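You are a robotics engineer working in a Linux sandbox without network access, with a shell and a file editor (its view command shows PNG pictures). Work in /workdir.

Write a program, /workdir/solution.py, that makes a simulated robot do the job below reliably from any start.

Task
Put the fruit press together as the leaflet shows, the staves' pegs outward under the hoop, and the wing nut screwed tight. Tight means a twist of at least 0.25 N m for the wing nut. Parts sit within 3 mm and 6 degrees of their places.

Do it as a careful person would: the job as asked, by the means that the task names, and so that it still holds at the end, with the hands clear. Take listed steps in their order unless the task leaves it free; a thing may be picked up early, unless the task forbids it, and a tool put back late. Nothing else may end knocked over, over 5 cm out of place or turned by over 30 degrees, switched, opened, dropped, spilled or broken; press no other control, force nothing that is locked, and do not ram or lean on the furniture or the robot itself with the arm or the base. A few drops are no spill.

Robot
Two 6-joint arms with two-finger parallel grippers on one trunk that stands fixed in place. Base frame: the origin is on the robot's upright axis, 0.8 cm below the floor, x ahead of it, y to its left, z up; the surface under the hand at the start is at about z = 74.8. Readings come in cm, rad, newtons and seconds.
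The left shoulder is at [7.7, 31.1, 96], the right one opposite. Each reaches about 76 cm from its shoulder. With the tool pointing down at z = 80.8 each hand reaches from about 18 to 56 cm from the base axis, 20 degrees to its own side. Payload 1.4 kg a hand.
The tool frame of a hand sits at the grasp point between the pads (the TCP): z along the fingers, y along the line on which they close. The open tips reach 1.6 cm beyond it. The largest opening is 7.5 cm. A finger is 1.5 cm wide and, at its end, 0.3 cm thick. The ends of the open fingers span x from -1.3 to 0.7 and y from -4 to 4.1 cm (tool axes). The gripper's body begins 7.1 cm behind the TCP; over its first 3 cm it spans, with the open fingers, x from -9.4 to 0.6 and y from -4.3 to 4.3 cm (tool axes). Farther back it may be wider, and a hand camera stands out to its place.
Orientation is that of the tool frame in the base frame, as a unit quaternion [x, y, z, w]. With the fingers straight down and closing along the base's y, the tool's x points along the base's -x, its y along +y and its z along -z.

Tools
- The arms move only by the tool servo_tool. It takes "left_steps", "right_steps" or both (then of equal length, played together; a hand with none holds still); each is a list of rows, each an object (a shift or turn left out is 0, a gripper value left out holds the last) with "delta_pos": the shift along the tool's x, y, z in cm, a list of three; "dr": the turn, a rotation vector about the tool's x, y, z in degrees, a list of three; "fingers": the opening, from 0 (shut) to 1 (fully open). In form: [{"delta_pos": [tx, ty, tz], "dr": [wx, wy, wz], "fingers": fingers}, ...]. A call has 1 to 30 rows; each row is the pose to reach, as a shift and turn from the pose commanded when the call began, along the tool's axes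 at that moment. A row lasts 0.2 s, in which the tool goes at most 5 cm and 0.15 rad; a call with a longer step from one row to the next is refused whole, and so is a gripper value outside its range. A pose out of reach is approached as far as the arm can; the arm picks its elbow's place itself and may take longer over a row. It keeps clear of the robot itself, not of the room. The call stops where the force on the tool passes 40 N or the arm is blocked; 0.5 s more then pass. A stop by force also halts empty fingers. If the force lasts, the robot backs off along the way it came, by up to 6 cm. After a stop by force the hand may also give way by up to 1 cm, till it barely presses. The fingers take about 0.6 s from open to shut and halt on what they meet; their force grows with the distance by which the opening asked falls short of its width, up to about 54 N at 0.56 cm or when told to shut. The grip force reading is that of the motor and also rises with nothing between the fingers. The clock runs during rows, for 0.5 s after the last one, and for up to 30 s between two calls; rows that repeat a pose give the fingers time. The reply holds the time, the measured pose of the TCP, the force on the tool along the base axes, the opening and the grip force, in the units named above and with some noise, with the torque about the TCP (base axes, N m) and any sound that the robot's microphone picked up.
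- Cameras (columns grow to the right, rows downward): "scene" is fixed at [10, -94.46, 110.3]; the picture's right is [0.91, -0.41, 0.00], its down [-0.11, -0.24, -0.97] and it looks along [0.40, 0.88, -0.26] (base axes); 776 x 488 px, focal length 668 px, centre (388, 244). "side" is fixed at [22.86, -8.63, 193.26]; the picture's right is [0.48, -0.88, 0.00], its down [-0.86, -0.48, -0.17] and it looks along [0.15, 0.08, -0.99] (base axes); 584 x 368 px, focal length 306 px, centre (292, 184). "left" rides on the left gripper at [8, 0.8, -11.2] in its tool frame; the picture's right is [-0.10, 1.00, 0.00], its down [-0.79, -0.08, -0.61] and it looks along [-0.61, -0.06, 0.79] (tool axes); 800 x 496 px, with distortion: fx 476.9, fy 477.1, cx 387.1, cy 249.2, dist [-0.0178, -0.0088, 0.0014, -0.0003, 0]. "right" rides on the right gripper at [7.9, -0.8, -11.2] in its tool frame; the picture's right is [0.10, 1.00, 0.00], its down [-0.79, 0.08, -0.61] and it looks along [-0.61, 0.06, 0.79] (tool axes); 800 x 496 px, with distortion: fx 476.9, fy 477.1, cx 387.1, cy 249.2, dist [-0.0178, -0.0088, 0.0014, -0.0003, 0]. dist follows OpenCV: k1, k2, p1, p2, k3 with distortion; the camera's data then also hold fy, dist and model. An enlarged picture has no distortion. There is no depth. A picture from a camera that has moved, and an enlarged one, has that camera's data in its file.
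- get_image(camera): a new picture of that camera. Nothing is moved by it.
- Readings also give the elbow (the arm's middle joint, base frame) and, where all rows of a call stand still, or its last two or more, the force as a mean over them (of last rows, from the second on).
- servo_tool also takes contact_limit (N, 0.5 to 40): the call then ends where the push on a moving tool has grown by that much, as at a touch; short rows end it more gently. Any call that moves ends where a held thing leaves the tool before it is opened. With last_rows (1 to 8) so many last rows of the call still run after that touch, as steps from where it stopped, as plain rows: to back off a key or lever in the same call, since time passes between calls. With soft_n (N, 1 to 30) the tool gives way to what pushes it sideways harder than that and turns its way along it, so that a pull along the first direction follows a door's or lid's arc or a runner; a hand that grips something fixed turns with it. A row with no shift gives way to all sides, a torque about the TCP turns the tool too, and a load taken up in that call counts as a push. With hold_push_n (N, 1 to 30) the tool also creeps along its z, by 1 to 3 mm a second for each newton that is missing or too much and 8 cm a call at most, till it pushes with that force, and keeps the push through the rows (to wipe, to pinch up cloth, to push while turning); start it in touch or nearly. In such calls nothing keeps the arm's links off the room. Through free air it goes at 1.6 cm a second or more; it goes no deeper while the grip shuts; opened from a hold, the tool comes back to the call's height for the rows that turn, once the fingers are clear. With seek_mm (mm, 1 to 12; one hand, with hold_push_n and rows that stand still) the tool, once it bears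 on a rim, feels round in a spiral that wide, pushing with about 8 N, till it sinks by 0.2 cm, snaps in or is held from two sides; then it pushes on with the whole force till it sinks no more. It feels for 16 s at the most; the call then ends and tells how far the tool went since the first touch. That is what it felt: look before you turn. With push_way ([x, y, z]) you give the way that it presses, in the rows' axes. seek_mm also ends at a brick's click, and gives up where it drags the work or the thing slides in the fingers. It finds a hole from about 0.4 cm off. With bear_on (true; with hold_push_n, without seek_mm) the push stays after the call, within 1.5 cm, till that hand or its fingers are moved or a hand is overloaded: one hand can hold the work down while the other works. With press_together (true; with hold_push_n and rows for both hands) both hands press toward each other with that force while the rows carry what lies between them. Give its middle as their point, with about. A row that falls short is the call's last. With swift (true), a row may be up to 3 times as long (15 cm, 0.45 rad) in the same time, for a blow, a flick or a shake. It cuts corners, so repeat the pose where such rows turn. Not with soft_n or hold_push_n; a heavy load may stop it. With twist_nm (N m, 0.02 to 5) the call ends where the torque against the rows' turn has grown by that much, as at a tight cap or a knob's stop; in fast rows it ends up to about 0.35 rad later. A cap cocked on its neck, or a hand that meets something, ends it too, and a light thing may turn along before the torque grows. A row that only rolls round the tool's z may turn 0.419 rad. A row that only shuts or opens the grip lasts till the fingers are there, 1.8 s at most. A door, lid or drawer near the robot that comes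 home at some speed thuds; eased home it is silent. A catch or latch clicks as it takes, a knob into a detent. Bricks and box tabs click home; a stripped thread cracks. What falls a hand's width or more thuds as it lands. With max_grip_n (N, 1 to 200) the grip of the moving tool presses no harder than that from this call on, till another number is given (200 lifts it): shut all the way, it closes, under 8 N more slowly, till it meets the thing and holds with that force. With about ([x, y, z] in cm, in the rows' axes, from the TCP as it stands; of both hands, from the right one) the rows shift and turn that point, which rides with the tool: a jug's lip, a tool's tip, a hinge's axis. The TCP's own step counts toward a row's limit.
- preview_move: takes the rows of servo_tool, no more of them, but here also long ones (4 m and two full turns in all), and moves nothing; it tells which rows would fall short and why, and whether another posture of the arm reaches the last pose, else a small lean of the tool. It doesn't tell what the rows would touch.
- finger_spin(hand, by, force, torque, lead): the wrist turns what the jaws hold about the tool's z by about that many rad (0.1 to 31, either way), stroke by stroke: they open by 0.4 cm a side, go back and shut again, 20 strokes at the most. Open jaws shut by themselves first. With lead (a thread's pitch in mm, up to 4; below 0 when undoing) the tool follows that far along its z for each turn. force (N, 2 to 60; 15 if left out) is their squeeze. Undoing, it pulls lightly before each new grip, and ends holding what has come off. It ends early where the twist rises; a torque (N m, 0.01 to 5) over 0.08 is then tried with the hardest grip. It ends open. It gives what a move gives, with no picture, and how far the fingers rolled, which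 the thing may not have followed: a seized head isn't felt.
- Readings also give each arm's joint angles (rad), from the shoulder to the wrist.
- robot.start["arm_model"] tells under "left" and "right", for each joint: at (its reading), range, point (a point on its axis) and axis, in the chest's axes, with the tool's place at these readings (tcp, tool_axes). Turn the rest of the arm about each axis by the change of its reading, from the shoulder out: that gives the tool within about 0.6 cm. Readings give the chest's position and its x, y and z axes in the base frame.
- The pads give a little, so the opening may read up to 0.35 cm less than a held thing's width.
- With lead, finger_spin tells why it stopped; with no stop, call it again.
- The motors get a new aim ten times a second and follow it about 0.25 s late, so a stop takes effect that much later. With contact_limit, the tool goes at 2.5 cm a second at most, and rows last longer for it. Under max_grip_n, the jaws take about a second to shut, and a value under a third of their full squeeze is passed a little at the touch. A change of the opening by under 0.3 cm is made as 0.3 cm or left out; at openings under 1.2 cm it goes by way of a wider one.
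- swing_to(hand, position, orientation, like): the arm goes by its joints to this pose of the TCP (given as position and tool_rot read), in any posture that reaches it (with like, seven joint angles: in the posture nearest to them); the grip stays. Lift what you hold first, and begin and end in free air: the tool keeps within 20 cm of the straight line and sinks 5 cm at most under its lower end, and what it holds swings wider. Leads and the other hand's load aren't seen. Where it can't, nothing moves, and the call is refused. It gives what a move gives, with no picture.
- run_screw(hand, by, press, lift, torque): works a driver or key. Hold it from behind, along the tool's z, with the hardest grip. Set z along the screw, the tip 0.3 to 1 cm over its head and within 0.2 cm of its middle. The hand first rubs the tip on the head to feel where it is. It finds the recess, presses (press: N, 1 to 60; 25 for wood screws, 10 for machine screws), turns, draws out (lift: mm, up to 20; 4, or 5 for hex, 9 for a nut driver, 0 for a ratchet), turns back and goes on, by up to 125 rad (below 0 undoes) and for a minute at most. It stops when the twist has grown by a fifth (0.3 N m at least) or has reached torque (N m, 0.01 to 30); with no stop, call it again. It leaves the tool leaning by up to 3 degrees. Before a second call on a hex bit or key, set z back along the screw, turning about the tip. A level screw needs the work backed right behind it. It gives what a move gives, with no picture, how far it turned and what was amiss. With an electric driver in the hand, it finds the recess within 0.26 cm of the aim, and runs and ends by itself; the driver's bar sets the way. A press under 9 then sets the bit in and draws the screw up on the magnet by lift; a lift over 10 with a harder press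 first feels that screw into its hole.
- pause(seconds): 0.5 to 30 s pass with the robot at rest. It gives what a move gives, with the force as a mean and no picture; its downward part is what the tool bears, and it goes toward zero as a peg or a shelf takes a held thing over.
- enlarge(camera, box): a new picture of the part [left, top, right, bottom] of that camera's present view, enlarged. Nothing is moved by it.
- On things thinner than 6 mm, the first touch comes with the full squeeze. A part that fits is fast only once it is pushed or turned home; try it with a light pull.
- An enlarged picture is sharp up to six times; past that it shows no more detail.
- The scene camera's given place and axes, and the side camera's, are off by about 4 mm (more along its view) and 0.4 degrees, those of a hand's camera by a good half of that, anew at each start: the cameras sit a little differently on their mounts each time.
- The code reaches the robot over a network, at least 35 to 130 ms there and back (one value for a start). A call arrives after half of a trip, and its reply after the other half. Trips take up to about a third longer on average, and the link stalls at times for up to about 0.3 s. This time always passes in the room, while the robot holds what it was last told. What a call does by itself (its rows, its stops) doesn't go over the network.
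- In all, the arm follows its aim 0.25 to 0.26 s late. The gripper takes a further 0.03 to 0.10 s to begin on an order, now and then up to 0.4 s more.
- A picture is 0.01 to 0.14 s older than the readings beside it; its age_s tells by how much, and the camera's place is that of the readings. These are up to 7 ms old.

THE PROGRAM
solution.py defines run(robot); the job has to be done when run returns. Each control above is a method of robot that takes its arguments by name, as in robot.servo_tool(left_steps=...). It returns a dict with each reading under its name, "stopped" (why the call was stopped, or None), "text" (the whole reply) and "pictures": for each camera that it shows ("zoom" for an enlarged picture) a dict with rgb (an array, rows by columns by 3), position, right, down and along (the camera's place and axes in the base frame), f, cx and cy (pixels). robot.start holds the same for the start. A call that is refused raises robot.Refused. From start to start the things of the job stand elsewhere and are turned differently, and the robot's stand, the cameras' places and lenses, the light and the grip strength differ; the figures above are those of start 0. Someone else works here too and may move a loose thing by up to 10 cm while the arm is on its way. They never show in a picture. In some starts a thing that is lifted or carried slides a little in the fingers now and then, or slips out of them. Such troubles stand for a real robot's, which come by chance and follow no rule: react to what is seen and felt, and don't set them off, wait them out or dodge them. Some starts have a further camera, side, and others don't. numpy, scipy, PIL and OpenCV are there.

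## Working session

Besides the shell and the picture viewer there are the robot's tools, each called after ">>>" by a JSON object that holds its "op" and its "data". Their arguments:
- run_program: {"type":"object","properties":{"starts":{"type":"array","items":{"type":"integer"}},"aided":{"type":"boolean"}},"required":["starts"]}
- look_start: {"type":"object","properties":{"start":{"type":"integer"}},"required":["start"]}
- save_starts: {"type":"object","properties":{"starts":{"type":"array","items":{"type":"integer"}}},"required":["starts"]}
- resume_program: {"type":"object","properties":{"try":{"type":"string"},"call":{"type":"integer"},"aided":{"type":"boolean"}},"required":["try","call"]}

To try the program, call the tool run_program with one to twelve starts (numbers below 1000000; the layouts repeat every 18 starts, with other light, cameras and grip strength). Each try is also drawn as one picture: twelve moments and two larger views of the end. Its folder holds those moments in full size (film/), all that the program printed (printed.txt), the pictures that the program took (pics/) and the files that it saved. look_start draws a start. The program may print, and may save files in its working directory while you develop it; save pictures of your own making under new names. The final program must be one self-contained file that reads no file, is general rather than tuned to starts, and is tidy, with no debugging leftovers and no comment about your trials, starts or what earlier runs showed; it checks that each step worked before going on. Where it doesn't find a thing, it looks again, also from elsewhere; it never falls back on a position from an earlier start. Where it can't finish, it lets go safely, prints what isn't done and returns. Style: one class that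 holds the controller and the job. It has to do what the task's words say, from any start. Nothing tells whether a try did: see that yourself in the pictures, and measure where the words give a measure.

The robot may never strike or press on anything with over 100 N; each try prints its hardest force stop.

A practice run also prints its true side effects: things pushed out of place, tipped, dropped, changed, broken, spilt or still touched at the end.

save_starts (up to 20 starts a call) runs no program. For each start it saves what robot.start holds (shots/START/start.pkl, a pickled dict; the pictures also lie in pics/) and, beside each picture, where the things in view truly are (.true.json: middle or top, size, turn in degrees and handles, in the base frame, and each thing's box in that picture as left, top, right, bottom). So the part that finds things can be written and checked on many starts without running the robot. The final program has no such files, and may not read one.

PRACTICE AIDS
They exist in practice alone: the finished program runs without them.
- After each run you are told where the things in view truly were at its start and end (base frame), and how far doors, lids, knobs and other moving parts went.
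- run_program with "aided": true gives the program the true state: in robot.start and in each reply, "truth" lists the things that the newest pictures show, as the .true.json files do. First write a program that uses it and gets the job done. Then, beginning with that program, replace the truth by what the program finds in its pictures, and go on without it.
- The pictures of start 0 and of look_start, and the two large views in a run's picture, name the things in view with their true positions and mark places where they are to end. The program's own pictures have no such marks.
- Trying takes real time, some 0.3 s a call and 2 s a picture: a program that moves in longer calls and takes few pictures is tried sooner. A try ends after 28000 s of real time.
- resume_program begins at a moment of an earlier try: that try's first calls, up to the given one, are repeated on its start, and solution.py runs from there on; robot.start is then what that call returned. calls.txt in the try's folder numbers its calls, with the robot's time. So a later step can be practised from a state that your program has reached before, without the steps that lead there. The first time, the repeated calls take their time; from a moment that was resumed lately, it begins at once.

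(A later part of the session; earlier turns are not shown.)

```bash
cd /workdir && cat src/e_arm* src/f_state*
```

```text
# ---------------------------------------------------------------- arms

JOINTS = [0, 1, 3, 4, 5, 6]
FINGER_FRONT = 0.64
# Cuts through a finger: the tool's z, the x of the finger's back edge, and its thickness.
FINGER = np.array([(-6.3, -9.3, 2.23), (-5.6, -9.2, 2.42), (-4.6, -5.4, 2.06),
                   (-1.0, -2.79, 0.59), (1.2, -1.3, 0.24), (1.72, -0.61, 0.24)])
FULL_GAP = 7.5
HAND_CORNERS = np.array([(x, side * y, z, 1) for side in (-1, 1) for x, y, z in (
    (0.6, 0, 1.6), (-1, 0, 1.5), (0.6, 4.5, -5.8), (-9.4, 4.5, -5.6), (10, 1.5, -12))])
TRUNK = (-10, 17), both(45), (-17.5, -10.5)


def make_chain(model):
    """The joints of an arm in the chest's axes, and the rods that stand for its links."""
    points, axes = np.array(model["point"])[JOINTS], unit(np.array(model["axis"])[JOINTS])
    tool = pose(model["tcp"], Rotation.from_matrix(np.array(model["tool_axes"]).T).as_matrix())
    twists = np.zeros((6, 4, 4))
    for twist, point, axis in zip(twists, points, axes):
        twist[:3, :3], twist[:3, 3] = crossing(axis), np.cross(point, axis)
    wrist = points[5] + axes[5] * (axes[5] @ (points[4] - points[5]))
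    crook = points[2] + rot(-0.55 * axes[2]) @ unit(points[3] - points[2]) * 8
    rods = [(0, points[0] - UP * 4, points[1], 5.0), (1, points[1], points[2], 4.5),
            (2, points[2], crook, 4.5), (2, crook, points[3], 3.8),
            (3, points[3], points[4], 3.5), (3, wrist, 1.6 * points[4] - 0.6 * wrist, 3.6)]
    rods += [(5, apply(tool, start), apply(tool, end), radius) for start, end, radius in (
        ((-4.4, 0, -16), (-4.4, 0, -10), 3.6), ((-1, 0, -11.7), (7, 0, -11.7), 1.2),
        ((8.8, -0.8, -12.2), (8.8, 0.8, -12.2), 1.8))]
    return SimpleNamespace(points=points, axes=axes, tool=tool, twists=twists, wrist=wrist, rods=rods,
                           at=np.array(model["at"])[JOINTS], limits=np.array(model["range"])[JOINTS])


def link_moves(chain, joints):
    """How each link has moved from where the chain has it; for any number of postures."""
    angles = (joints - chain.at)[..., None, None]
    moves = np.eye(4) + np.sin(angles) * chain.twists \
        + (1 - np.cos(angles)) * (chain.twists @ chain.twists)
    for k in range(1, 6):
        moves[..., k, :, :] = moves[..., k - 1, :, :] @ moves[..., k, :, :]
    return moves


def forward(chain, joints):
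    return link_moves(chain, joints)[..., 5, :, :] @ chain.tool


def moved(moves, points):
    return np.einsum("...ij,...j->...i", moves[..., :3, :3], points) + moves[..., :3, 3]


def joint_lines(chain, moves):
    return moved(moves, chain.points), np.einsum("...ij,...j->...i", moves[..., :3, :3], chain.axes)


def jacobian(chain, joints):
    """The tool's step for a turn of each joint."""
    moves = link_moves(chain, joints)
    points, axes = joint_lines(chain, moves)
    return np.c_[np.cross(axes, apply(moves[5], chain.tool[:3, 3]) - points), axes].T


def weight_torques(chain, joints, weights=None):
    """Joint torques (N m) from weights (link, kg, point); by default from the arm's own."""
    if weights is None:
        middles = (chain.points[1:] + chain.points[:-1]) / 2
        weights = [(1, 1.47, middles[1]), (2, 0.98, middles[2]), (3, 0.47, middles[3]),
                   (4, 0.4, chain.points[5]), (5, 0.7, apply(chain.tool, (-4.4, 0, -10)))]
    moves = link_moves(chain, joints)
    points, axes = joint_lines(chain, moves)
    return sum(-0.0981 * mass * (np.arange(6) <= link)
               * np.cross(axes, moved(moves[..., [link], :, :], point) - points)[..., 2]
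               for link, mass, point in weights)


def angle_about(axis, start, end):
    """The angle about an axis that takes one vector to another."""
    along = (axis * start).sum(-1) * (axis * end).sum(-1)
    return np.arctan2((axis * np.cross(start, end)).sum(-1), (start * end).sum(-1) - along)


def turned(vectors, axis, angles):
    along = axis * (vectors @ axis)[..., None]
    return along + np.cos(angles)[..., None] * (vectors - along) \
        + np.sin(angles)[..., None] * np.cross(axis, vectors)


def backward(chain, tools):
    """The joint angles for any number of tool poses, whether within the limits or not."""
    points, axes, hinge = chain.points, chain.axes, chain.axes[1]
    move = tools @ inverse(chain.tool)
    wrist = moved(move, chain.wrist) - points[0]
    swing = angle_about(axes[0], chain.wrist - points[0], wrist)
    wrist, fifth, sixth = (turned(vector, axes[0], -swing) for vector in (
        wrist, move[..., :3, :3] @ axes[4], move[..., :3, :3] @ axes[5]))
    across = unit(np.cross(hinge, sixth)) * np.sign(axes[4] @ np.cross(hinge, axes[5]))
    pitch = angle_about(hinge, axes[4], across)
    reach = wrist + points[0] - points[1] - turned(chain.wrist - points[3], hinge, pitch)
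    upper, fore = points[2] - points[1], points[3] - points[2]
    cosine = (length(reach) ** 2 - upper @ upper - fore @ fore) / (2 * length(upper) * length(fore))
    elbow = np.arccos(np.clip(cosine, -1, 1)) - angle_about(hinge, upper, fore)
    shoulder = angle_about(hinge, upper + turned(fore, hinge, elbow), reach)
    return chain.at + np.stack([swing, shoulder, elbow, pitch - shoulder - elbow,
                                angle_about(across, turned(axes[5], hinge, pitch), sixth),
                                angle_about(sixth, across, fifth)], -1)


def slack(chain, joints):
    """How far postures are from the joints' limits, a straight elbow and the robot's body."""
    room = np.minimum(joints - chain.limits[:, 0], chain.limits[:, 1] - joints).min(-1)
    room = np.minimum(room, np.minimum((joints[..., 2] - 0.5) / 2, 2.78 - joints[..., 2]))
    close = (room > 0) & (joints[..., 2] > 1.3)
    corners = (forward(chain, joints[close]) @ HAND_CORNERS.T).swapaxes(-1, -2)[..., :3]
    shoulder = distance_to([column(0, (-8, 8))], corners - chain.points[0])
    body = np.minimum(distance_to([block(*TRUNK)], corners) - 0.7, shoulder - 8)
    room[close] = np.minimum(room[close], body.min(-1) / 12)
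    return room


def gripper_shape(gap, side):
    inner = gap / 2 + 0.06
    solids = [loft([[(back, k * inner, z), (FINGER_FRONT, k * inner, z),
                     (FINGER_FRONT, k * (inner + thick), z), (back, k * (inner + thick), z)]
                    for z, back, thick in FINGER], BLACK) for k in (-1, 1)]
    solids += [box((-9.4, 0.1), both(4.3), (-9, -7.6), BLACK),
               box((-0.6, FINGER_FRONT), (-side * (inner + 2), side * (3.39 - inner)),
                   (-7.1, -6.35), BLACK)]
    return make_shape(solids, 0.12)


def finger_balls():
    """Balls (x, y, z, radius) that fill a finger whose pad is at y = 0."""
    balls = []
    for z in (1.5, 1.1, 0.6, 0, -0.7, -1.5, -2.4, -3.5, -4.7, -6):
        back, thick = (np.interp(z, FINGER[:, 0], FINGER[:, k]) for k in (1, 2))
        radius = thick / 2 + 0.03
        count = int((FINGER_FRONT - back) / (thick + 0.5)) + 2
        balls += [(x, radius, z, radius)
                  for x in np.linspace(back + 0.7 * radius, FINGER_FRONT - 0.7 * radius, count)]
    return np.array(balls)


FINGER_BALLS = finger_balls()
PALM_BALLS = [(x, y, -8.2, 1.7) for x in (-8.2, -4.4, -0.6) for y in (-3.2, -1.1, 1.1, 3.2)]


def arm_balls(chain, joints, gap, carried):
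    """Middles and radii of balls that fill an arm, in the chest's axes, for a list of postures."""
    finger = FINGER_BALLS + (0, gap / 2, 0, 0)
    hand = np.vstack([finger, finger * (1, -1, 1, 1), PALM_BALLS])
    if carried is not None:
        hand = np.vstack([hand, np.pad(carried, ((0, 0), (0, 1)))])
    groups = [(5, apply(chain.tool, hand[:, :3]), hand[:, 3])]
    for link, start, end, radius in chain.rods[1:]:
        count = int(length(end - start) / radius) + 2
        groups.append((link, np.linspace(start, end, count), np.full(count, radius)))
    moves = link_moves(chain, joints).swapaxes(-1, -2)
    middles = [points @ moves[:, link, :3, :3] + moves[:, link, 3:, :3] for link, points, _ in groups]
    return np.concatenate(middles, 1), np.concatenate([radii for _, _, radii in groups])


def along(path, stations):
    """Points of a path at fractional indices."""
    return np.stack([np.interp(stations, np.arange(len(path)), track) for track in path.T], -1)


def straight(frames):
    """Poses on straight lines through frames, without the first."""
    poses = []
    for start, end in zip(frames, frames[1:]):
        step = difference(end, start)
        count = int(length(step[:3]) / 1.5 + length(step[3:]) / 0.15) + 1
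        poses += [nudged(start, step * (k + 1) / count) for k in range(count)]
    return np.array(poses)


def row_counts(tools):
    """How many rows the tool needs from each pose to the next."""
    distance, angle = apart(tools[..., 1:, :, :], tools[..., :-1, :, :])
    return np.maximum(distance / 4.5, angle / 0.14)


def paced(chain, commands, pace, rest):
    """Rows along commands that speed up to pace, slow down and then rest."""
    gone = np.r_[0, np.cumsum(row_counts(forward(chain, commands)) + 1e-9)]
    speeds = [1]
    while pace * sum(speeds) < gone[-1] or len(speeds) < 2:
        ramp = np.arange(1, len(speeds) + 2)
        speeds = np.minimum(np.minimum(ramp / 1.5, (ramp[::-1] - 0.5) / 3), 1)
    times = np.r_[np.cumsum(speeds) / sum(speeds), np.ones(rest)] * gone[-1]
    return along(commands, np.interp(times, gone, np.arange(len(gone))))


# ---------------------------------------------------------------- the job

TABLE_HEIGHT = 74.3
FRICTION = np.array([0.009, 0.023, 0.015, 0.020, 0.009, 0.014])
STIFFNESS = np.array([80, 80, 80, 10, 10, 10])
PLAY = np.array([1, 1.5, 2, 3, 3, 3]) * 1e-3
FOUND = 0.5
HOVER = 4.5
CARRY_COST = 4
SHIFT = np.array([0.3, 0.3, 0.03, 0.005, 0.005, 0.05])
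SLIDE = np.array([0.2, 0.02, 0.2, 0.003, 0.05, 0.003])
DROP = np.array([0.15, 0.15, 0.2, 0.03, 0.03, 0.03])


def seats_for(kind, frames, depth, entry=(0, 0, 0)):
    """Places in the pan. A part goes down so deep into its seat and comes from entry's side."""
    return [SimpleNamespace(kind=kind, local=frame, depth=depth, entry=entry) for frame in frames]


def round_spindle(count, position):
    return [turn(angle) @ pose(position) for angle in circle(count)]


LEAFLET_STEPS = [
    seats_for(PLATE, round_spindle(2, PLATE_MIDDLE + FLOOR * UP), 1.4, (0, 2.5, 1)),
    seats_for(BLOCK, round_spindle(2, (1.9, 0, 6.4)), 2.2, (2, 0, 1)),
    seats_for(DRILLED, [pose(10.2 * UP)], 6.6),
    seats_for(STAVE, round_spindle(8, (0, -5.84, 8)), 1.4, (0, -2.5, 1)),
    seats_for(HOOP, [pose(10.88 * UP)], 2.9),
    seats_for(DISC, round_spindle(12, 12.6 * UP), 3.0)]


def over(frame, entry=(0, 0, 0), height=HOVER):
    """A site: the way down to a pose, which may be entered from beside (in the part's axes)."""
    return np.array([raised(frame, height) @ pose(entry), raised(frame, height), frame])


def upright(thing):
    return (thing.pose @ thing.kind.twins)[:, 2, 2].max() > 0.95


def cheapest_chain(costs, starts, goals):
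    """The cheapest carries, as (site, grip) for each taking and putting, with their total cost.

    costs is by site and grip; the first sites are the starts and the next ones the goals.
    """
    totals, layers, best = np.where(np.arange(len(costs)) < starts, 0, np.inf), [], (np.inf, [])
    for _ in range(4):
        taking = totals[:, None] + costs
        putting = taking.min(0) + costs + CARRY_COST
        layers.append((taking.argmin(0), putting.argmin(1)))
        totals = putting.min(1)
        site, steps = starts + totals[starts:starts + goals].argmin(), []
        if totals[site] < best[0]:
            best = totals[site], steps
            for sources, grips in reversed(layers):
                steps[:0] = [(sources[grips[site]], grips[site]), (site, grips[site])]
                site = steps[0][0]
    return best


class Stuck(Exception):
    """The job can't go on."""


def among(thing, things):
    return any(thing is other for other in things)


class Press:
    """The controller and the job."""

    # ------------------------------------------------------------ what is known

    def __init__(self, robot):
        self.robot, self.reply = robot, robot.start
        self.chance = np.random.default_rng(0)
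        self.nodes, self.things, self.cameras = [], [], {}
        self.doubt = np.zeros((0, 0))
        self.chest = pose(robot.start["chest position"], np.array(robot.start["chest axes"]).T)
        self.arms = [self.make_arm("left", -1), self.make_arm("right", 1)]
        for name, picture in robot.start["pictures"].items():
            if name not in self.cameras:
                self.cameras[name] = self.add(raised(camera_pose(picture), -TABLE_HEIGHT), None,
                                              [0.6] * 3 + [0.008] * 3)
        heights = [node.slot.start + 2 for node in self.nodes
                   if node.parent is None and node.local.ndim == 2]
        self.doubt[np.ix_(heights, heights)] += 0.8 ** 2
        self.trunk = SimpleNamespace(pose=self.arms[0].base.local, kind=make_kind(
            "trunk", BLACK, [box(*TRUNK, BLACK)], [block(*TRUNK)], spacing=5))
        self.table_tones = dict.fromkeys(self.cameras, np.array([2.96, -0.15, -0.23], np.float32))
        for kind in [PAN, RACK, LEAFLET, DRILLED, HOOP, DISC, NUT] + [PLATE, BLOCK] * 2 + [STAVE] * 8:
            self.things.append(self.add(np.eye(4), None, np.ones(6), kind=kind, lost=True, fit=None))
        self.pan, self.table = self.things[0], np.zeros(CELLS[:2])
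        self.read(robot.start)

    def make_arm(self, name, side):
        """An arm, with the ways in which it may truly stand otherwise than it reads."""
        start = self.robot.start
        chain = make_chain(start["arm_model"][name])
        arm = SimpleNamespace(
            name=name, side=side, chain=chain, joints=chain.at, command=chain.at, in_step=True,
            gap=-1.0, load=None, links=[], force=np.zeros(3), friction=np.outer((-1, 1), FRICTION),
            base=self.add(raised(self.chest, -TABLE_HEIGHT), None, [0.8, 0.5, 0.5, 0.008, 0.015, 0.008]),
            offsets=self.add(np.zeros(6), None, [0.012] * 3 + [0.045] * 3),
            flex=self.add(np.array([0, 0.04, 0.1, 0.4, 0.5, 0]) * DEG, None,
                          np.array([0.001, 0.04, 0.08, 0.3, 0.4, 0.1]) * DEG),
            play=self.add(np.zeros(6), None, PLAY))
        for link, begin, end, radius in chain.rods:
            span = -0.8 * radius, length(end - begin) + 0.8 * radius
            kind = make_kind("link", BLACK, [lathe([(radius, z) for z in span], 8, BLACK)],
                             [column(radius, span)], spacing=3)
            arm.links.append(SimpleNamespace(kind=kind, link=link,
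                                             local=facing(begin, end - begin, (0.3, 0.5, 0.8))))
        mount = inverse(self.reading(start, name)) @ camera_pose(start["pictures"][name])
        arm.camera = self.cameras[name] = self.add(mount, arm, [0.2] * 3 + [0.004] * 3)
        return arm

    def add(self, local, parent, spread, **more):
        """Adds six unknowns to the filter: a pose against a parent, or a plain vector."""
        first = len(self.doubt)
        node = SimpleNamespace(local=local, parent=parent, slot=slice(first, first + 6), **more)
        self.nodes.append(node)
        self.doubt = np.pad(self.doubt, (0, 6))
        self.loosen(node, spread)
        return node

    def loosen(self, node, spread, about=None):
        """Allows that a node has moved by about so much; it turns about a point of its parent."""
        shifts = np.diag(spread) if about is None else lever(node.local[:3, 3] - about) * spread
        self.doubt[node.slot, node.slot] += shifts @ shifts.T

    def attach(self, thing, parent, frame, spread):
        """Starts afresh on a thing: it is at frame and moves with parent."""
        self.doubt[thing.slot], self.doubt[:, thing.slot] = 0, 0
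        thing.parent, thing.local = parent, frame if parent is None else inverse(parent.pose) @ frame
        self.loosen(thing, spread)
        self.locate(thing)

    def locate(self, node):
        """Works out a node's pose, and how that depends on the unknowns."""
        frame, node.slopes = np.eye(4), np.zeros((6, len(self.doubt)))
        if node.parent is not None:
            frame = node.parent.pose
            node.slopes = lever(frame[:3, :3] @ node.local[:3, 3]) @ node.parent.slopes
        node.slopes[:, node.slot] = np.kron(np.eye(2), frame[:3, :3])
        node.pose = frame @ node.local

    def bend(self, arm, joints):
        """By how much the joints truly stand beyond their readings."""
        return arm.offsets.local + arm.play.local + arm.flex.local * weight_torques(arm.chain, joints)

    def refresh(self):
        for arm in self.arms:
            self.locate(arm.base)
            base, joints = arm.base.pose, arm.joints + self.bend(arm, arm.joints)
            moves = base @ link_moves(arm.chain, joints)
            arm.pose = moves[5] @ arm.chain.tool
            for link in arm.links:
                link.pose = moves[link.link] @ link.local
            by_joint = np.kron(np.eye(2), base[:3, :3]) @ jacobian(arm.chain, joints)
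            arm.slopes = lever(arm.pose[:3, 3] - base[:3, 3]) @ arm.base.slopes
            arm.slopes[:, arm.offsets.slot] = arm.slopes[:, arm.play.slot] = by_joint
            arm.slopes[:, arm.flex.slot] = by_joint * weight_torques(arm.chain, arm.joints)
        for node in [*self.cameras.values(), *self.things]:
            self.locate(node)

    @staticmethod
    def reading(reply, name):
        return pose(reply[name + "_position"],
                    Rotation.from_quat(reply[name + "_tool_rot"]).as_matrix())

    def read(self, reply):
        """Takes over the readings of a reply."""
        self.reply = reply
        for arm in self.arms:
            joints = backward(arm.chain, inverse(self.chest) @ self.reading(reply, arm.name))
            kept, arm.joints = np.exp(-np.abs(joints - arm.joints).max() / 0.6), joints
            arm.play.local = arm.play.local * kept
            self.doubt[arm.play.slot] *= kept
            self.doubt[:, arm.play.slot] *= kept
            self.loosen(arm.play, PLAY * np.sqrt(1 - kept ** 2))
            if abs(reply[arm.name + "_width"] - arm.gap) > 0.015:
                arm.gap = reply[arm.name + "_width"]
                arm.kind = SimpleNamespace(shape=gripper_shape(arm.gap, arm.side), size=15,
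                                           blocks=[block((-9.4, 0.7), both(6), (-9, 1.7))])
        self.refresh()

    def scenery(self, *left_out):
        """All that may stand in the way, the robot included, as far as its place is known."""
        things = [thing for thing in self.things if not thing.lost] + [self.trunk]
        things += [body for arm in self.arms if not among(arm, left_out) for body in [arm] + arm.links]
        return [thing for thing in things if not among(thing, left_out)]

    # ------------------------------------------------------------ seeing

    def in_front_of(self, camera, *left_out):
        return self.scenery(camera.parent, *left_out) + [camera.parent] * bool(camera.parent)

    def view_of(self, name, picture):
        view = make_view(picture)
        tone = table_tone(view.image)
        if tone is not None:
            self.table_tones[name] = tone
        camera = self.cameras[name]
        robot = [altered(body) for body in self.in_front_of(camera, *self.things)]
        return altered(view, camera=camera, pose=camera.pose, robot=robot,
                       table=self.table_tones[name], reply=self.reply)

    def picture(self, name):
        return self.view_of(name, self.robot.get_image(camera=name)["pictures"][name])

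    def close_up(self, name, point, height):
        """An enlarged view, some cm high, about a point; None where the camera can't see that."""
        whole = self.robot.start["pictures"][name]
        size = np.array(whole["rgb"].shape[1::-1])
        lens = SimpleNamespace(pose=self.cameras[name].pose, f=whole["f"], size=size,
                               centre=np.array([whole["cx"], whole["cy"]]))
        pixel, depth = project(lens, point)
        if depth < 5 or not inside(lens, pixel):
            return None
        half = size * np.clip(height * lens.f / depth / size[1], 1 / 6, 0.9) / 2
        middle = np.clip(pixel, half, size - half)
        window = np.rint(np.r_[middle - half, middle + half]).astype(int).tolist()
        return self.view_of(name, self.robot.enlarge(camera=name, box=window)["pictures"]["zoom"])

    def draw(self, view, *left_out):
        view.pose = view.camera.pose
        return render(view, self.in_front_of(view.camera, *left_out), blank(view))

    def match(self, view, thing, edges):
        """Fits a thing's edges in a view, as far off as the filter allows."""
        view.pose = view.camera.pose
        slopes = thing.slopes - lever(thing.pose[:3, 3] - view.pose[:3, 3]) @ view.camera.slopes
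        doubt = slopes @ self.doubt @ slopes.T + np.diag([1e-4] * 3 + [1e-7] * 3)
        return altered(fit_edges(view, thing.pose, edges, doubt), doubt=doubt,
                       ties=self.doubt @ slopes.T)

    def learn(self, fit, share=1.0):
        """The filter's update for a fit. A share under 1 keeps some of the doubt for a refit."""
        gain = fit.ties @ inverse(np.eye(6) + fit.information @ fit.doubt)
        change, settled = gain @ fit.pull, gain @ fit.information @ fit.ties.T
        self.doubt -= share * (settled + settled.T) / 2
        for node in self.nodes:
            step = change[node.slot]
            node.local = nudged(node.local, step) if node.local.ndim == 2 else node.local + step
        self.refresh()

    def observe(self, view, last=None):
        """Learns from all that shows in a view. Each thing gets its fit, or None if it is hidden."""
        for rough in (True, True, False):
            drawing, fits = self.draw(view), []
            shown = [(thing, visible_edges(view, drawing, thing))
                     for thing in self.things if not thing.lost]
            shown.sort(key=lambda pair: (pair[0] is last, -len(pair[1].points)))
            before = self.doubt.copy()
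            for thing, edges in shown:
                thing.fit = self.match(view, thing, edges) if len(edges.points) > 20 else None
                if thing.fit and thing.fit.support > FOUND:
                    self.learn(thing.fit)
                    fits.append(length(thing.fit.step[:3]) + 4 * length(thing.fit.step[3:]))
            if not rough or max(fits, default=0) < 0.5:
                break
            self.doubt += 0.15 * (before - self.doubt)
        view.pose = view.camera.pose
        self.debug(view)  # DEV
```

```bash
cd /workdir && cat src/g_motion* src/h_find*
```

```text
    # ------------------------------------------------------------ moving

    def postures(self, arm, tools):
        """The joint readings at which the tool truly has these poses."""
        joints = backward(arm.chain, inverse(arm.base.pose) @ tools)
        return joints - self.bend(arm, joints - arm.offsets.local)

    def tools(self, arm, joints):
        return arm.base.pose @ forward(arm.chain, joints + self.bend(arm, joints))

    def clearance(self, arm, joints, gap, obstacles, carried=None):
        """For each posture, the room around the arm and what it carries (points in tool axes)."""
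        middles, radii = arm_balls(arm.chain, joints + self.bend(arm, joints), gap, carried)
        middles = apply(arm.base.pose, middles)
        distances = middles[..., 2] + 0.4
        low, high = middles.min((0, 1)), middles.max((0, 1))
        for thing in obstacles:
            origin, reach = thing.pose[:3, 3], thing.kind.size + 4
            if length(np.clip(origin, low, high) - origin) < reach + 4:
                near = length(middles - origin) < reach + radii
                if near.any():
                    distances[near] = np.minimum(distances[near], distance_to(
                        thing.kind.blocks, apply(inverse(thing.pose), middles[near])))
        return (distances - radii).min(1)

    def room(self, arm, joints):
        """The clearance of an arm as it now is, with its load, at these postures."""
        carried = apply(arm.load.local, arm.load.kind.outline) if arm.load else None
        return self.clearance(arm, joints, arm.gap, self.scenery(arm, arm.load), carried)

    def play(self, arm, commands, gap=None, **options):
        """Sends joint commands as rows. Tells whether the arm did them all."""
        for first in range(0, len(commands), 20):
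            chunk = commands[first:first + 20]
            rows = [{"delta_pos": step[:3, 3].tolist(), "dr": (rotvec(step[:3, :3]) / DEG).tolist()}
                    for step in inverse(forward(arm.chain, arm.command)) @ forward(arm.chain, chunk)]
            if gap is not None:
                rows[0]["fingers"] = float(np.clip(gap / FULL_GAP, 0, 1))
            self.read(self.robot.servo_tool(**{arm.name + "_steps": rows}, **options))
            arm.command = chunk[-1]
            self.trace(arm, chunk)  # DEV
            if self.reply["stopped"] or "out of reach" in self.reply["text"]:
                self.note("STOPPED", self.reply["stopped"], [l for l in self.reply["text"].splitlines() if "reach" in l], arm.joints.round(2), level=0)  # DEV
                lead = np.clip(arm.command - arm.joints, *arm.friction)
                arm.in_step = "now the measured" in self.reply["text"]
                arm.command = arm.joints + lead * (not self.reply["stopped"])
                return False
        return True

    def sag(self, arm, joints):
        """What the command has to add so that the arm bears its load and exerts its force."""
        torques = np.zeros_like(joints) + 0.01 * arm.force @ jacobian(arm.chain, arm.joints)[:3]
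        if arm.load:
            weight = 5, arm.load.kind.mass, apply(arm.chain.tool, arm.load.local[:3, 3])
            torques -= weight_torques(arm.chain, joints, [weight])
        return torques / STIFFNESS

    def follow(self, arm, path, pace=1.0, rest=2, free=True, **options):
        """Goes through postures, with each joint's command ahead by its friction.

        The friction is learnt from where moves through free air end.
        """
        self.get_in_step(arm)
        path = np.vstack([arm.joints, path])
        fine = along(path, np.linspace(0, len(path) - 1, 24 * len(path)))
        sag = self.sag(arm, fine)
        leads = [np.clip(arm.command - arm.joints - sag[0], *arm.friction)]
        for step in np.diff(fine, axis=0):
            leads.append(np.clip(leads[-1] + 15 * step, *arm.friction))
        commands = np.vstack([arm.command, fine + sag + leads])
        commands = np.clip(commands, *(arm.chain.limits + (0.005, -0.005)).T)
        done = self.play(arm, paced(arm.chain, commands, pace, rest), **options)
        if done and free and rest:
            arm.friction += 0.2 * (leads[-1] == arm.friction) * np.clip(fine[-1] - arm.joints, -0.01, 0.01)
        self.note("   follow", arm.name, ((arm.joints - fine[-1]) * 1000).round(0), (leads[-1] * 1000).round(0), (arm.pose - self.tools(arm, fine[-1]))[:3, 3].round(2), level=3)  # DEV
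        return done

    def line(self, arm, *tools):
        """The postures along straight lines from where the tool is through these poses."""
        return self.postures(arm, straight([arm.pose, *tools]))

    def get_in_step(self, arm):
        """After a stop the commanded pose isn't known; a swing in free air sets it anew."""
        if not arm.in_step:
            joints = arm.joints + self.sag(arm, arm.joints)
            target = self.chest @ forward(arm.chain, joints)
            try:
                self.read(self.robot.swing_to(
                    hand=arm.name, position=target[:3, 3].tolist(),
                    orientation=Rotation.from_matrix(target[:3, :3]).as_quat().tolist(),
                    like=self.reply[arm.name + "_joint angles"]))
            except self.robot.Refused as error:
                self.note("swing refused", error)  # DEV
                return
            arm.command, arm.in_step = joints, not self.reply["stopped"]

    def route(self, arm, goal):
        """A short path to a posture that keeps well clear of everything, or None."""
        ends = np.array([arm.joints, goal])
        low, high = (arm.chain.limits + (0.05, -0.05)).T
        rooms, places = self.room(arm, ends), forward(arm.chain, ends)
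        lifts = [backward(arm.chain, np.array([raised(place, h) for h in (0, 4, 8, 13, 20)]))
                 for place in places]
        vias = np.array(list(itertools.product(*lifts)))
        stations = np.concatenate([np.linspace(k, k + 1, n, endpoint=False)
                                   for k, n in enumerate((7, 16, 7))])
        for noise in (None, 0, 0.25, 0.2, 0.12, 0.3, 0.12, 0.06):
            if noise:
                vias = best[1:3] + noise * self.chance.normal(size=(30, 2, 6)) * self.chance.random((30, 2, 1))
                vias[0] = best[1:3]
            paths = np.array([[ends[0], *np.clip(pair, np.maximum(low, (-9, -9, 0.6, -9, 0, -9)), high), goal]
                              for pair in (vias[:1] if noise is None else vias)])
            joints = np.array([along(path, stations) for path in paths])
            room = self.room(arm, joints.reshape(-1, 6)).reshape(len(paths), -1)
            tools = forward(arm.chain, joints)
            distance, angle = apart(tools[:, :, None], places)
            wanted = np.minimum((0.8 * rooms + 0.15 * (distance + 10 * angle)).min(2), 3)
            lack = np.maximum(wanted - room, 0).max(1)
            choice = np.argmin(row_counts(tools).sum(1) + 15 * lack + 30 * lack ** 2)
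            best = paths[choice]
            if lack[choice] < (0.01 if noise is None else 0.3):
                break
        self.note("   route", noise, lack[choice].round(2), room[choice].min().round(2), rooms.round(1), level=3)  # DEV
        return best[1:] if room[choice].min() > min(rooms.min() - 0.3, 0.8) else None

    def travel(self, arm, goal, **options):
        path = self.route(arm, goal)
        return path is not None and self.follow(arm, path, **options)

    def set_gap(self, arm, gap, rows=3, **options):
        return self.play(arm, np.tile(arm.command, (rows, 1)), gap, **options)

    def relax(self, arm):
        """Takes the strain off an arm, so that it doesn't spring when it lets go."""
        self.play(arm, paced(arm.chain, np.array([arm.command, arm.joints]), 0.5, 0))

    def foot(self, arm):
        """The point at the table's level about which an arm swings."""
        return apply(arm.base.pose, arm.chain.points[0]) * (1, 1, 0)

    def nearer_arm(self, frame):
        return min(self.arms, key=lambda arm: length(frame[:3, 3] - self.foot(arm)))

    def other(self, arm):
        return self.arms[arm is self.arms[0]]

    def viewpoints(self, arm, point, distances):
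        """Postures in which the hand's camera sees a point past the fingers, and their costs."""
        tools = np.array([pose(point) @ turn(azimuth) @ turn(np.pi - slant, X) @ pose(-UP * distance)
                          for azimuth in circle(16) for slant in (0.2, 0.45, 0.7, 0.95)
                          for distance in distances])
        tools = (tools[:, None] @ np.array([turn(roll) for roll in circle(16)])
                 @ turn(-0.27, X) @ inverse(arm.camera.local)).reshape(-1, 4, 4)
        joints = self.postures(arm, tools)
        good = (slack(arm.chain, joints) > 0.08) & (tools[:, 2, 3] > 19) & (tools[:, 0, 3] > 24)
        good &= (joints[:, 1] > -0.9) & (joints[:, 2] < 2.5) & (tools[:, 1, 3] * -arm.side < 58)
        return joints[good], 3 * (1 + tools[good, 2, 2]) + 0.04 * length(tools[good, :3, 3] - point)

    def go_to_best(self, arm, joints, costs, **options):
        """Travels to the cheapest of some postures that has room."""
        joints = joints[np.argsort(costs)[:60]]
        return len(joints) and any(self.travel(arm, goal, **options)
                                   for goal in joints[self.room(arm, joints) > 3][:3])

    def park(self, arm):
        """Takes an arm aside and up, with its camera on the pan."""
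        joints, _ = self.viewpoints(arm, apply(self.pan.pose, 8 * UP), (45, 53, 61))
        home = np.array([30, -44 * arm.side, 34])
        costs = length(self.tools(arm, joints)[:, :3, 3] - home) + 4 * np.abs(joints[:, 5])
        if length(joints[costs < costs.min() + 5] - arm.joints).min() > 0.1:
            self.go_to_best(arm, joints, costs, rest=0)

    def look(self, arm, point, earlier=(), distance=33):
        """A view of a point by a hand's camera, from another posture than the earlier ones."""
        joints, costs = self.viewpoints(arm, point, (distance, distance + 6, distance + 12))
        costs += 0.6 * length(joints - arm.joints)
        for posture in earlier:
            costs += 3 * np.exp(-length(joints - posture) ** 2)
        self.go_to_best(arm, joints, costs, gap=FULL_GAP)
        return self.picture(arm.name)

    # ------------------------------------------------------------ finding

    def prepare(self, views, *left_out):
        """Draws into views all that is known, so that a search attends to the rest."""
        known = [thing for thing in self.things if not thing.lost and not among(thing, left_out)]
        for view in views:
            view.drawing = render(view, view.robot + known, blank(view))

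    def search(self, kind, views, stances):
        """Looks in views for the lost things of a kind, in these stances."""
        lost = [thing for thing in self.things if thing.kind is kind and thing.lost]
        if not lost:
            return
        self.prepare(views)
        anyhow = np.isnan(stances[0][2, 3])
        top = 16 if anyhow else max(apply(stance, kind.outline)[:, 2].max() + 1 for stance in stances)
        spread = np.array([0.6] * 3 + [0.15] * 3 if anyhow else
                          [0.7, 0.7, 0.3, 0.02, 0.02, min(0.25, 1.2 / kind.size)])
        guesses = []
        for frame in guesses_for(kind, volume_of(kind.stuff, views, self.table > -2, top), stances,
                                 3 * len(lost) + (20 if anyhow else 6)):
            near = [guess.views for guess in guesses if apart(guess.pose, frame)[0] < 3]
            chosen = near[0] if near else best_views(SimpleNamespace(kind=kind, pose=frame), views, 5)
            guesses.append(altered(try_out(kind, frame, chosen, np.diag(spread)), views=chosen))
        for guess in sorted(guesses, key=lambda guess: -guess.merit):
            self.note("  guess", kind.name, guess.pose[:3, 3].round(1), round(heading(guess.pose[:, 0]) / DEG), guess.pose[2, :3].round(1), round(guess.support, 2), round(guess.merit, 2), level=2)  # DEV
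            if lost and guess.support > FOUND and guess.merit > 0.08 \
                    and all(overlap(guess, other) < 0.3 for other in self.scenery(*self.arms)):
                thing = lost.pop()
                self.attach(thing, None, guess.pose, 0.5 * spread)
                thing.lost = False
                self.check_turn(thing, views)

    def check_turn(self, thing, views):
        """Tells which way a stave's peg or the pan's spout points; the views are prepared."""
        count = {STAVE.name: 2, PAN.name: 16}.get(thing.kind.name)
        if count:
            views = best_views(thing, views, 8 // count + 5)
            spread = np.diag([0.3, 0.3, 0.2, 0.02, 0.02, 0.15])
            guesses = [try_out(thing.kind, thing.pose @ turn(angle), views, spread)
                       for angle in circle(count)]
            self.note("  turn", thing.kind.name, np.round([guess.merit for guess in guesses], 2), level=2)  # DEV
            best = max(guesses, key=lambda guess: guess.merit)
            thing.local = thing.local @ turn(heading((inverse(thing.pose) @ best.pose)[:, 0]))
            self.loosen(thing, [0, 0, 0, 0, 0, 0.05])
            self.refresh()

    def find_fingers(self, arm, view):
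        """Learns from the fingers' outline how a camera sits on its hand."""
        edges = visible_edges(view, self.draw(view), arm)
        keep = ~edges.own.all(1) & (edges.points[:, 2] > -4.6)
        fit = self.match(view, arm, altered(edges, **{
            key: getattr(edges, key)[keep] for key in ("points", "across", "stuffs", "own")}))
        self.note("  fingers", arm.name, round(fit.support, 2), arm.camera.local[:3, 3].round(2), level=2)  # DEV
        if fit.support > FOUND:
            self.learn(fit)

    def find_pan(self, view):
        """Finds the pan in a view, however far off it was thought to be."""
        pan = self.pan
        if not pan.lost:
            self.observe(view)
        if pan.lost or (pan.fit and pan.fit.support < 0.55):
            known, pan.lost = not pan.lost, True
            self.search(PAN, [view], turned_round(PAN.rests, 5))
            pan.lost &= not known
            self.loosen(pan, [3, 3, 0, 0, 0, 0.2])
            self.attach(pan, None, pose(pan.pose[:3, 3] * (1, 1, 0)) @ turn(heading(pan.pose[:, 0])),
                        [2.5, 2.5, 0.01, 0.001, 0.001, 0.2])
            self.observe(view)

    def circle_round(self, arm, point, count):
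        """Views of a point from several postures, one after the other."""
        self.park(self.other(arm))
        earlier = []
        for _ in range(count):
            yield self.look(arm, point, earlier)
            earlier.append(arm.joints)

    def sweep(self, arm):
        """Views of an arm's half of the table, one after the other."""
        self.park(self.other(arm))
        for ahead, aside in ((-14, 12), (-12, 30), (-8, 46), (8, 46), (4, 28), (22, 36), (20, 14)):
            wander = self.chance.uniform(-2, 2, 3)
            yield self.look(arm, self.middle + (ahead, -arm.side * aside, 2) + wander, [arm.joints])

    def from_outside(self, points):
        """Views of points by the cameras that stand in the room."""
        for name in sorted(self.cameras.keys() - {arm.name for arm in self.arms}):
            yield from filter(None, (self.close_up(name, point, 32) for point in points))

    def observed(self, views):
        result = []
        for view in views:
            self.observe(view)
            result.append(view)
        return result

    def review(self, views):
        """Goes over views again, for the sake of the things that were found in them."""
        now = self.reply
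        for view in views:
            self.read(view.reply)
            self.observe(view)
        self.read(now)

    def overview(self):
        for arm in self.arms:
            self.park(arm)
        return self.observed(self.from_outside([self.middle + (0, y, 4) for y in (0, -32, 32)]))

    def survey(self):
        """Learns the arms' errors on the pan, then finds all other things."""
        pan, start = self.pan, self.robot.start["pictures"]
        for arm in self.arms:
            self.find_fingers(arm, self.view_of(arm.name, start[arm.name]))
        self.find_pan(self.view_of("scene", start["scene"]))
        views = []
        for arm in self.arms[::-1]:
            for view in self.circle_round(arm, apply(pan.pose, UP * 4), 5):
                self.find_fingers(arm, view)
                self.find_pan(view)
                if not views:
                    self.prepare([view], pan)
                    self.check_turn(pan, [view])
                views.append(view)
            self.middle = pan.pose[:3, 3]
            views += self.observed(self.sweep(arm))
        views += self.overview()
        self.prepare(views, pan)
        self.check_turn(pan, views)
        self.prepare(views)
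        self.table = table_top(views)
        self.keep("survey", views)  # DEV
        for kind in (RACK, LEAFLET, STAVE, DRILLED, BLOCK, PLATE, HOOP, DISC, NUT):
            self.search(kind, views, turned_round(kind.rests[:1], kind.size))
        self.review(views)

    def find_lost(self):
        """Finds the parts whose places aren't known. Tells whether there were any."""
        lost = [thing for thing in self.things if thing.lost and len(thing.kind.grips.gaps)]
        for thing in lost[::-1]:
            if thing.lost:
                self.find_again(thing.kind)
        return bool(lost)

    def find_again(self, kind):
        """Looks for a lost part around its last place, then from elsewhere and all over."""
        thing = [thing for thing in self.of_kind(kind) if thing.lost][-1]
        arm, point, views = self.nearer_arm(thing.pose), thing.pose[:3, 3] * (1, 1, 0.3), []
        self.note("LOOK FOR", kind.name, point.round(), level=0)  # DEV
        tours = [self.circle_round(arm, point, 3), self.circle_round(self.other(arm), point, 2)]
        for tour in tours * bool(point.any()) + [self.sweep(arm), self.sweep(self.other(arm))]:
            views += self.observed(tour) + self.observed(self.from_outside([point]))
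            for stances in (kind.rests[:1], kind.rests[1:]):
                self.search(kind, views, turned_round(stances, kind.size))
            if not thing.lost:
                self.review(best_views(thing, views, 4))
                self.note("  found", thing.pose[:3, 3].round(1), thing.pose[2, :3].round(2), level=0)  # DEV
                return
        raise Stuck(f"a {kind.name} can't be found")
```

```bash
cd /workdir && cat src/i_plan* src/j_hands*
```

```text
    # ------------------------------------------------------------ planning a carry

    def reach_costs(self, arm, sites, grips, most_slant=1.05):
        """For each site (a part's last poses on its way there) and grip, how awkward that is."""
        low = np.einsum("sj,gjc->sgc", sites[:, -1, 2], grips.tools @ HAND_CORNERS.T).min(2)
        slant = 1 + sites[:, -1, 2] @ grips.tools[:, :, 2].T
        costs = np.where((low > 0) & (slant < most_slant), grips.costs + 4 * np.abs(slant - 0.36 * (grips is PAN.grips)), np.inf)
        for frames in (inverse(arm.base.pose) @ sites).swapaxes(0, 1):
            site, grip = np.nonzero(np.isfinite(costs))
            joints = backward(arm.chain, frames[site] @ grips.tools[grip]) - arm.offsets.local
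            room = slack(arm.chain, joints)
            strain = 7 * np.maximum(0.18 - room, 0) + 0.05 * joints[:, 5] ** 2 + 0.17 * joints[:, 0] ** 2
            costs[site, grip] += np.where(room > 0.05, strain, np.inf)
        return costs

    def openings(self, arm, thing, site, tools, gap, obstacles):
        """For grips of a part at a site, the best opening of the jaws and the room that it leaves."""
        part = SimpleNamespace(kind=thing.kind, pose=site[-1])
        empty = np.array([raised(site[-1], height) for height in (0, 1.5, HOVER)])
        empty, laden = (self.postures(arm, frames[:, None] @ tools).reshape(-1, 6)
                        for frames in (empty, site))
        carrying = self.clearance(arm, laden, gap, obstacles).reshape(-1, len(tools)).min(0)
        gaps = np.minimum(gap + np.array([0.7, 1.3, 2.4]), FULL_GAP)
        rooms = np.array([self.clearance(arm, empty, opening, obstacles + [part])
                          .reshape(-1, len(tools)).min(0) for opening in gaps])
        best = (rooms + 0.03 * gaps[:, None]).argmax(0)
        return gaps[best], np.minimum(rooms.max(0), carrying)

    def crowding(self, arm, thing, site, reachable, obstacles):
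        """For the grips that are in reach at a site, the cost of what stands in their way."""
        grips, costs = thing.kind.grips, np.zeros(len(reachable))
        for gap in set(grips.gaps[reachable]):
            chosen = reachable & (grips.gaps == gap)
            room = self.openings(arm, thing, site, grips.tools[chosen], gap, obstacles)[1]
            costs[chosen] = np.where(room > 0.1, 4 * np.maximum(0.9 - room, 0) ** 2, np.inf)
        return costs

    def free_sites(self, thing, keep_off):
        """Sites on the table where a part can be put down for a while."""
        kind = thing.kind
        spots = CORNER + CELL * np.argwhere(np.ones((*CELLS[:2], 1))[::7, ::7]) * (7, 7, 0)
        sites = []
        for rest in kind.rests[:1] if upright(thing) else kind.rests:
            reach = length(apply(rest, kind.outline)[:, :2]).max()
            room = self.table[cell_of(spots)[:2]] - 2
            for other in self.scenery(thing, *self.arms) + keep_off:
                room = np.minimum(room, distance_to(other.kind.blocks, apply(inverse(other.pose), spots)))
            near = np.min([length(spots - self.foot(arm)) for arm in self.arms], 0) < 50
            free = spots[(room > reach + 2.5) & near] * (1, 1, 0)
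            free = free[spread_out(free, 5 if upright(thing) else 14)] if len(free) else []
            sites += [over(pose(spot) @ turn(angle) @ rest) for spot in free for angle in circle(12)]
        return sites

    def plan(self, thing, goals, stops):
        """The first carry of the cheapest way to one of the goals, perhaps by some stops."""
        grips = thing.kind.grips
        starts = [over(thing.pose @ twin) for twin in thing.kind.twins]
        obstacles, sites = self.scenery(thing, *self.arms), np.array(starts + goals + stops)
        costs = np.stack([self.reach_costs(arm, sites, grips) for arm in self.arms], 1)
        for hand, arm in enumerate(self.arms):
            far = length(np.array(goals)[:, -1, :3, 3] - self.foot(arm))
            if np.ptp(far) < 13:
                costs[len(starts):len(starts + goals), hand] += 0.5 * (far.max() - far)[:, None]
        checked = set()
        while len(checked) < 80:
            total, steps = cheapest_chain(costs.reshape(len(sites), -1), len(starts), len(goals))
            steps = [(site, *divmod(choice, len(grips.gaps))) for site, choice in steps]
            unchecked = {step[:2] for step in steps} - checked
            if not unchecked:
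                break
            for site, hand in unchecked:
                extra = self.crowding(self.arms[hand], thing, sites[site],
                                      np.isfinite(costs[site, hand]), obstacles)
                extra[np.isfinite(extra)] *= site < len(starts + goals)
                costs[site, hand] += extra
            checked |= unchecked
        if unchecked or not steps:
            return SimpleNamespace(cost=np.inf)
        (start, hand, grip), (end, _, _) = steps[:2]
        text = [(self.arms[h].name[0], sites[s][-1][:2, 3].round(0).tolist(), round(np.arccos(-(sites[s][-1] @ grips.tools[g])[2, 2].clip(-1, 1)) / DEG), float(grips.gaps[g])) for s, h, g in steps]  # DEV
        return SimpleNamespace(arm=self.arms[hand], thing=thing, twin=thing.kind.twins[start],
                               text=text,  # DEV
                               grip=grips.tools[grip], gap=grips.gaps[grip], site=sites[end],
                               goal=end - len(starts) if len(steps) == 2 else None, cost=total)

    def best_carry(self, things, goals):
        """The carry that best gets one of some parts toward one of the goals."""
        carries = [self.plan(thing, goals, []) for thing in things]
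        for thing in things:
            if min(carry.cost for carry in carries) > 2.5 * CARRY_COST:
                carries.append(self.plan(thing, goals, self.free_sites(thing, [])))
        carry = min(carries, key=lambda carry: carry.cost)
        if np.isinf(carry.cost):
            return None
        self.note("plan", carry.thing.kind.name, round(carry.cost, 1), carry.text)  # DEV
        return carry
    # ------------------------------------------------------------ handling

    def opening(self, arm, thing, grip, gap):
        return self.openings(arm, thing, over(thing.pose), grip[None], gap,
                             self.scenery(thing, *self.arms))[0][0]

    def settle(self, arm, tool, point, tolerance, tries=5):
        """Corrects the arm until a point (tool axes) is where it would be with this tool pose."""
        for _ in range(tries):
            miss = apply(arm.pose, point) - apply(tool, point)
            self.note("   settle", miss.round(2), round(apart(arm.pose, tool)[1] / DEG, 1), level=2)  # DEV
            if length(miss * (1, 1, 0.6)) < tolerance and apart(arm.pose, tool)[1] < 0.03:
                return True
            if not self.follow(arm, self.line(arm, tool), pace=0.5):
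                break
        return False

    def watch(self, arm, thing, spread, helpers=False):
        """Looks at a part that may have moved by about so much. Tells whether it was seen."""
        about = PAD if thing is arm.load else None
        self.loosen(thing, spread, about)
        names = [self.other(arm).name, "scene"] * helpers
        views = [self.picture(arm.name)] + [self.close_up(name, thing.pose[:3, 3], 24) for name in names]
        views, fits = [view for view in views if view], []
        for view in views:
            self.observe(view, thing)
            fits += [thing.fit] * bool(thing.fit)
        self.note("  watch", thing.kind.name, np.round([(f.support, f.weight) for f in fits], 2).tolist(), level=2)  # DEV
        support = sum(fit.support * fit.weight for fit in fits) / sum([1e-3] + [fit.weight for fit in fits])
        return support > 0.62 or self.refit(thing, views, 4 * np.array(spread), about, support)

    def refit(self, thing, views, spread, about, support):
        """Tries whether a thing that fits badly stands somewhat otherwise than thought."""
        shifts = np.diag(spread) if about is None else lever(thing.local[:3, 3] - about) * spread
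        shifts = thing.slopes[:, thing.slot] @ shifts
        self.prepare(views, thing)
        best = max((try_out(thing.kind, nudged(thing.pose, shifts @ step), views, 0.6 * shifts)
                    for step in GUESSES[:12]), key=lambda guess: guess.merit)
        self.note("  refit", thing.kind.name, round(support, 2), round(best.support, 2), (difference(best.pose, thing.pose) * [1, 1, 1, 57, 57, 57]).round(1), level=0)  # DEV
        if best.support > max(FOUND, support + 0.05):
            self.attach(thing, thing.parent, best.pose, 0.25 * spread)
            for view in views:
                self.observe(view, thing)
        return max(support, best.support) > FOUND

    def take(self, carry):
        """Takes hold of a part. Tells whether the hand has it."""
        arm, thing = carry.arm, carry.thing
        thing.local = thing.local @ carry.twin
        self.refresh()
        self.park(self.other(arm))
        if not self.travel(arm, self.postures(arm, raised(thing.pose, HOVER) @ carry.grip), gap=FULL_GAP):
            return False
        expected = thing.pose
        if not self.watch(arm, thing, SHIFT):
            thing.lost = True
            return False
        if apart(thing.pose, expected)[0] > 1.5:
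            return False
        tool = thing.pose @ carry.grip
        self.follow(arm, self.line(arm, raised(tool, 3.2), tool), pace=0.3,
                    gap=self.opening(arm, thing, carry.grip, carry.gap))
        self.settle(arm, tool, PAD, 0.15, 3)
        self.set_gap(arm, 0)
        self.note("  gripped", arm.gap, carry.gap, self.reply[arm.name + "_grasp_force"], level=2)  # DEV
        if abs(arm.gap + 0.1 - carry.gap) > 0.4:
            self.set_gap(arm, carry.gap + 1.5)
            self.follow(arm, self.line(arm, raised(tool, HOVER)), pace=0.4)
            return False
        slip = difference(inverse(tool) @ arm.pose, np.eye(4)) * (1, 0, 1, 0, 1, 0)
        self.attach(thing, arm, arm.pose @ inverse(carry.grip @ nudged(np.eye(4), slip)), np.zeros(6))
        self.loosen(thing, [0.15, 0.08, 0.15, 0.015, 0.03, 0.02], PAD)
        arm.load = thing
        return True

    def holding(self, arm, carry):
        """Tells whether the part is still in the jaws; if not, it has to be looked for."""
        if arm.load and arm.gap < carry.gap - 0.55:
            self.note("SLIPPED", arm.load.kind.name, arm.load.pose[:3, 3].round(1), self.reply["text"][:300], level=0)  # DEV
            self.attach(arm.load, None, arm.load.pose, np.ones(6))
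            arm.load.lost, arm.load = True, None
        return arm.load is not None

    def bring(self, arm, frames, **options):
        """Moves the held part through poses."""
        return self.follow(arm, self.line(arm, *(frames @ inverse(arm.load.local))), **options)

    def release(self, carry, parent):
        """Lets go, draws back and looks how the part stands."""
        arm, thing = carry.arm, carry.thing
        self.relax(arm)
        opening = self.opening(arm, thing, inverse(thing.local), carry.gap)
        self.attach(thing, parent, thing.pose, DROP / 2)
        arm.load = None
        self.set_gap(arm, opening)
        self.follow(arm, self.line(arm, raised(arm.pose, HOVER)), pace=0.35)
        thing.lost = not self.watch(arm, thing, DROP, parent is not None)

    def fetch(self, carry):
        """Picks a part up and brings it over its site. Tells whether it is there, in the hand."""
        arm, thing = carry.arm, carry.thing
        if not self.take(carry):
            return False
        before = thing.local  # DEV
        self.follow(arm, self.line(arm, raised(arm.pose, HOVER)), pace=0.4, rest=0)
        arrived = False
        for _ in range(4):
            if not self.holding(arm, carry):
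                return False
            self.watch(arm, thing, SLIDE)
            self.note("  in hand", (difference(thing.local, before) * [1, 1, 1, 57, 57, 57]).round(2))  # DEV
            if arrived:
                return True
            arrived = self.travel(arm, self.postures(arm, carry.site[0] @ inverse(thing.local)))
        raise Stuck(f"there is no free way for the {thing.kind.name}")

    def swivel(self, thing):
        """Turns a part that no hand can grip end-on to the arm, by a push with shut fingers."""
        arm, middle = self.nearer_arm(thing.pose), thing.pose[:3, 3] * (1, 1, 0)
        outline, away = apply(thing.pose, thing.kind.outline) - middle, unit(middle - self.foot(arm))
        axis = np.linalg.svd(outline * (1, 1, 0))[2][0]
        axis = axis * np.sign(axis @ away)
        half, angle = (outline @ axis).max(), np.clip(angle_about(UP, axis, away), -1.3, 1.3)
        angle = np.copysign(max(abs(angle), 0.6), angle)
        push, end = np.cross(UP, axis) * np.sign(angle), outline[outline @ axis > 0.6 * half]
        touch = middle + 0.78 * half * axis + ((end @ push).min() - 0.2) * push + 0.8 * end[:, 2].mean() * UP
        pivot = pose(middle - 0.4 * half * axis)
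        turns = [pivot @ turn(part) @ inverse(pivot) for part in np.linspace(0, angle, 6)]
        tips = [touch - 1.8 * push] + [apply(move, touch) for move in turns]
        tips.append(tips[-1] - 1.5 * unit(tips[-1] - tips[-2]))
        tips = [tips[0] + 6 * UP - 2 * away, *tips, tips[-1] + 6 * UP - 2 * away]
        hands = [turn(heading(away) + swerve) @ turn(np.pi - slant, Y) @ turn(roll) @ pose(-1.5 * UP)
                 for swerve in (-0.3, 0, 0.3) for slant in np.arange(0, 1.3, 0.2) for roll in circle(12)]
        paths = self.postures(arm, np.array([[pose(tip) @ hand for tip in tips] for hand in hands]))
        options = []
        for path in paths[slack(arm.chain, paths).min(1) > 0.04]:
            before, after = (self.clearance(arm, path, 0, [altered(thing, pose=move @ thing.pose)])
                             for move in (turns[0], turns[-1]))
            if min(before[:2].min(), self.clearance(arm, path, 0, self.scenery(thing, *self.arms)).min()) > 0.4:
                options.append((before[2] + after[-3], path))
        if not options:
            raise Stuck(f"no hand can get the {thing.kind.name} to its place")
        path = max(options, key=lambda option: option[0])[1]
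        self.note("swivel", thing.kind.name, round(angle / DEG), len(options), level=0)  # DEV
        self.park(self.other(arm))
        expected = thing.pose
        if self.travel(arm, path[0], gap=FULL_GAP):
            thing.lost = not self.watch(arm, thing, SHIFT)
            if not thing.lost and apart(thing.pose, expected)[0] < 0.8:
                self.set_gap(arm, 0.1)
                self.follow(arm, path[1:], pace=0.2, free=False)
                self.attach(thing, None, turns[-1] @ thing.pose, SHIFT)
                self.go_to_best(arm, *self.viewpoints(arm, middle, (33, 39)), gap=FULL_GAP)
                thing.lost = True

    def put_down(self, carry):
        arm, goal = carry.arm, carry.site[-1]
        self.bring(arm, np.array([raised(goal, 0.8)]), pace=0.35, rest=0)
        self.bring(arm, np.array([raised(goal, -0.3)]), pace=0.15, free=False)
        self.release(carry, None)

    def offset(self, thing, seat):
        """The step from a seat to the part, taken the way round in which it is nearest."""
        frames = inverse(self.pan.pose @ seat.local) @ thing.pose @ thing.kind.twins
        return difference(frames[apart(frames, np.eye(4))[1].argmin()], np.eye(4))

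    def insert(self, carry, seat):
        """Lowers the held part into its seat, anew where it lands on a rim. Tells if it is in."""
        arm, thing = carry.arm, carry.thing
        aim = np.zeros(3)

        def at(height):
            return self.pan.pose @ seat.local @ pose(aim + height * UP)

        self.bring(arm, np.array([carry.site[1], at(seat.depth + 0.6)]), pace=0.3)
        for attempt in range(12):
            if not self.holding(arm, carry):
                return False
            self.watch(arm, thing, SLIDE / 2, helpers=True)
            if attempt:
                self.bring(arm, np.array([at(seat.depth + 0.9)]), pace=0.3)
            tip = apply(thing.local, -UP * thing.kind.rests[0][2, 3])
            self.settle(arm, at(seat.depth + 0.4) @ inverse(thing.local), tip, 0.08, 4)
            hover = self.offset(thing, seat)  # DEV
            self.bring(arm, np.array([at(seat.depth - 0.9)]), pace=0.12, free=False)
            miss = self.offset(thing, seat)[:3]
            self.note("  try", attempt, "aim", aim[:2].round(2), "hover", hover[:3].round(2), "->", (self.offset(thing, seat) * [1, 1, 1, 57, 57, 57]).round(2), self.reply[arm.name + "_contact_force"])  # DEV
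            if miss[2] < seat.depth - 0.4:
                aim = np.zeros(3)
                self.bring(arm, np.array([at(-0.35)]), pace=0.2, free=False)
                self.note("  down", (self.offset(thing, seat) * [1, 1, 1, 57, 57, 57]).round(2), self.reply[arm.name + "_contact_force"])  # DEV
                if self.offset(thing, seat)[2] < 0.3:
                    return True
            aim = (0.4 * (aim - miss) + 0.015 * attempt * self.chance.normal(size=3)) * (1, 1, 0)
        return False
```

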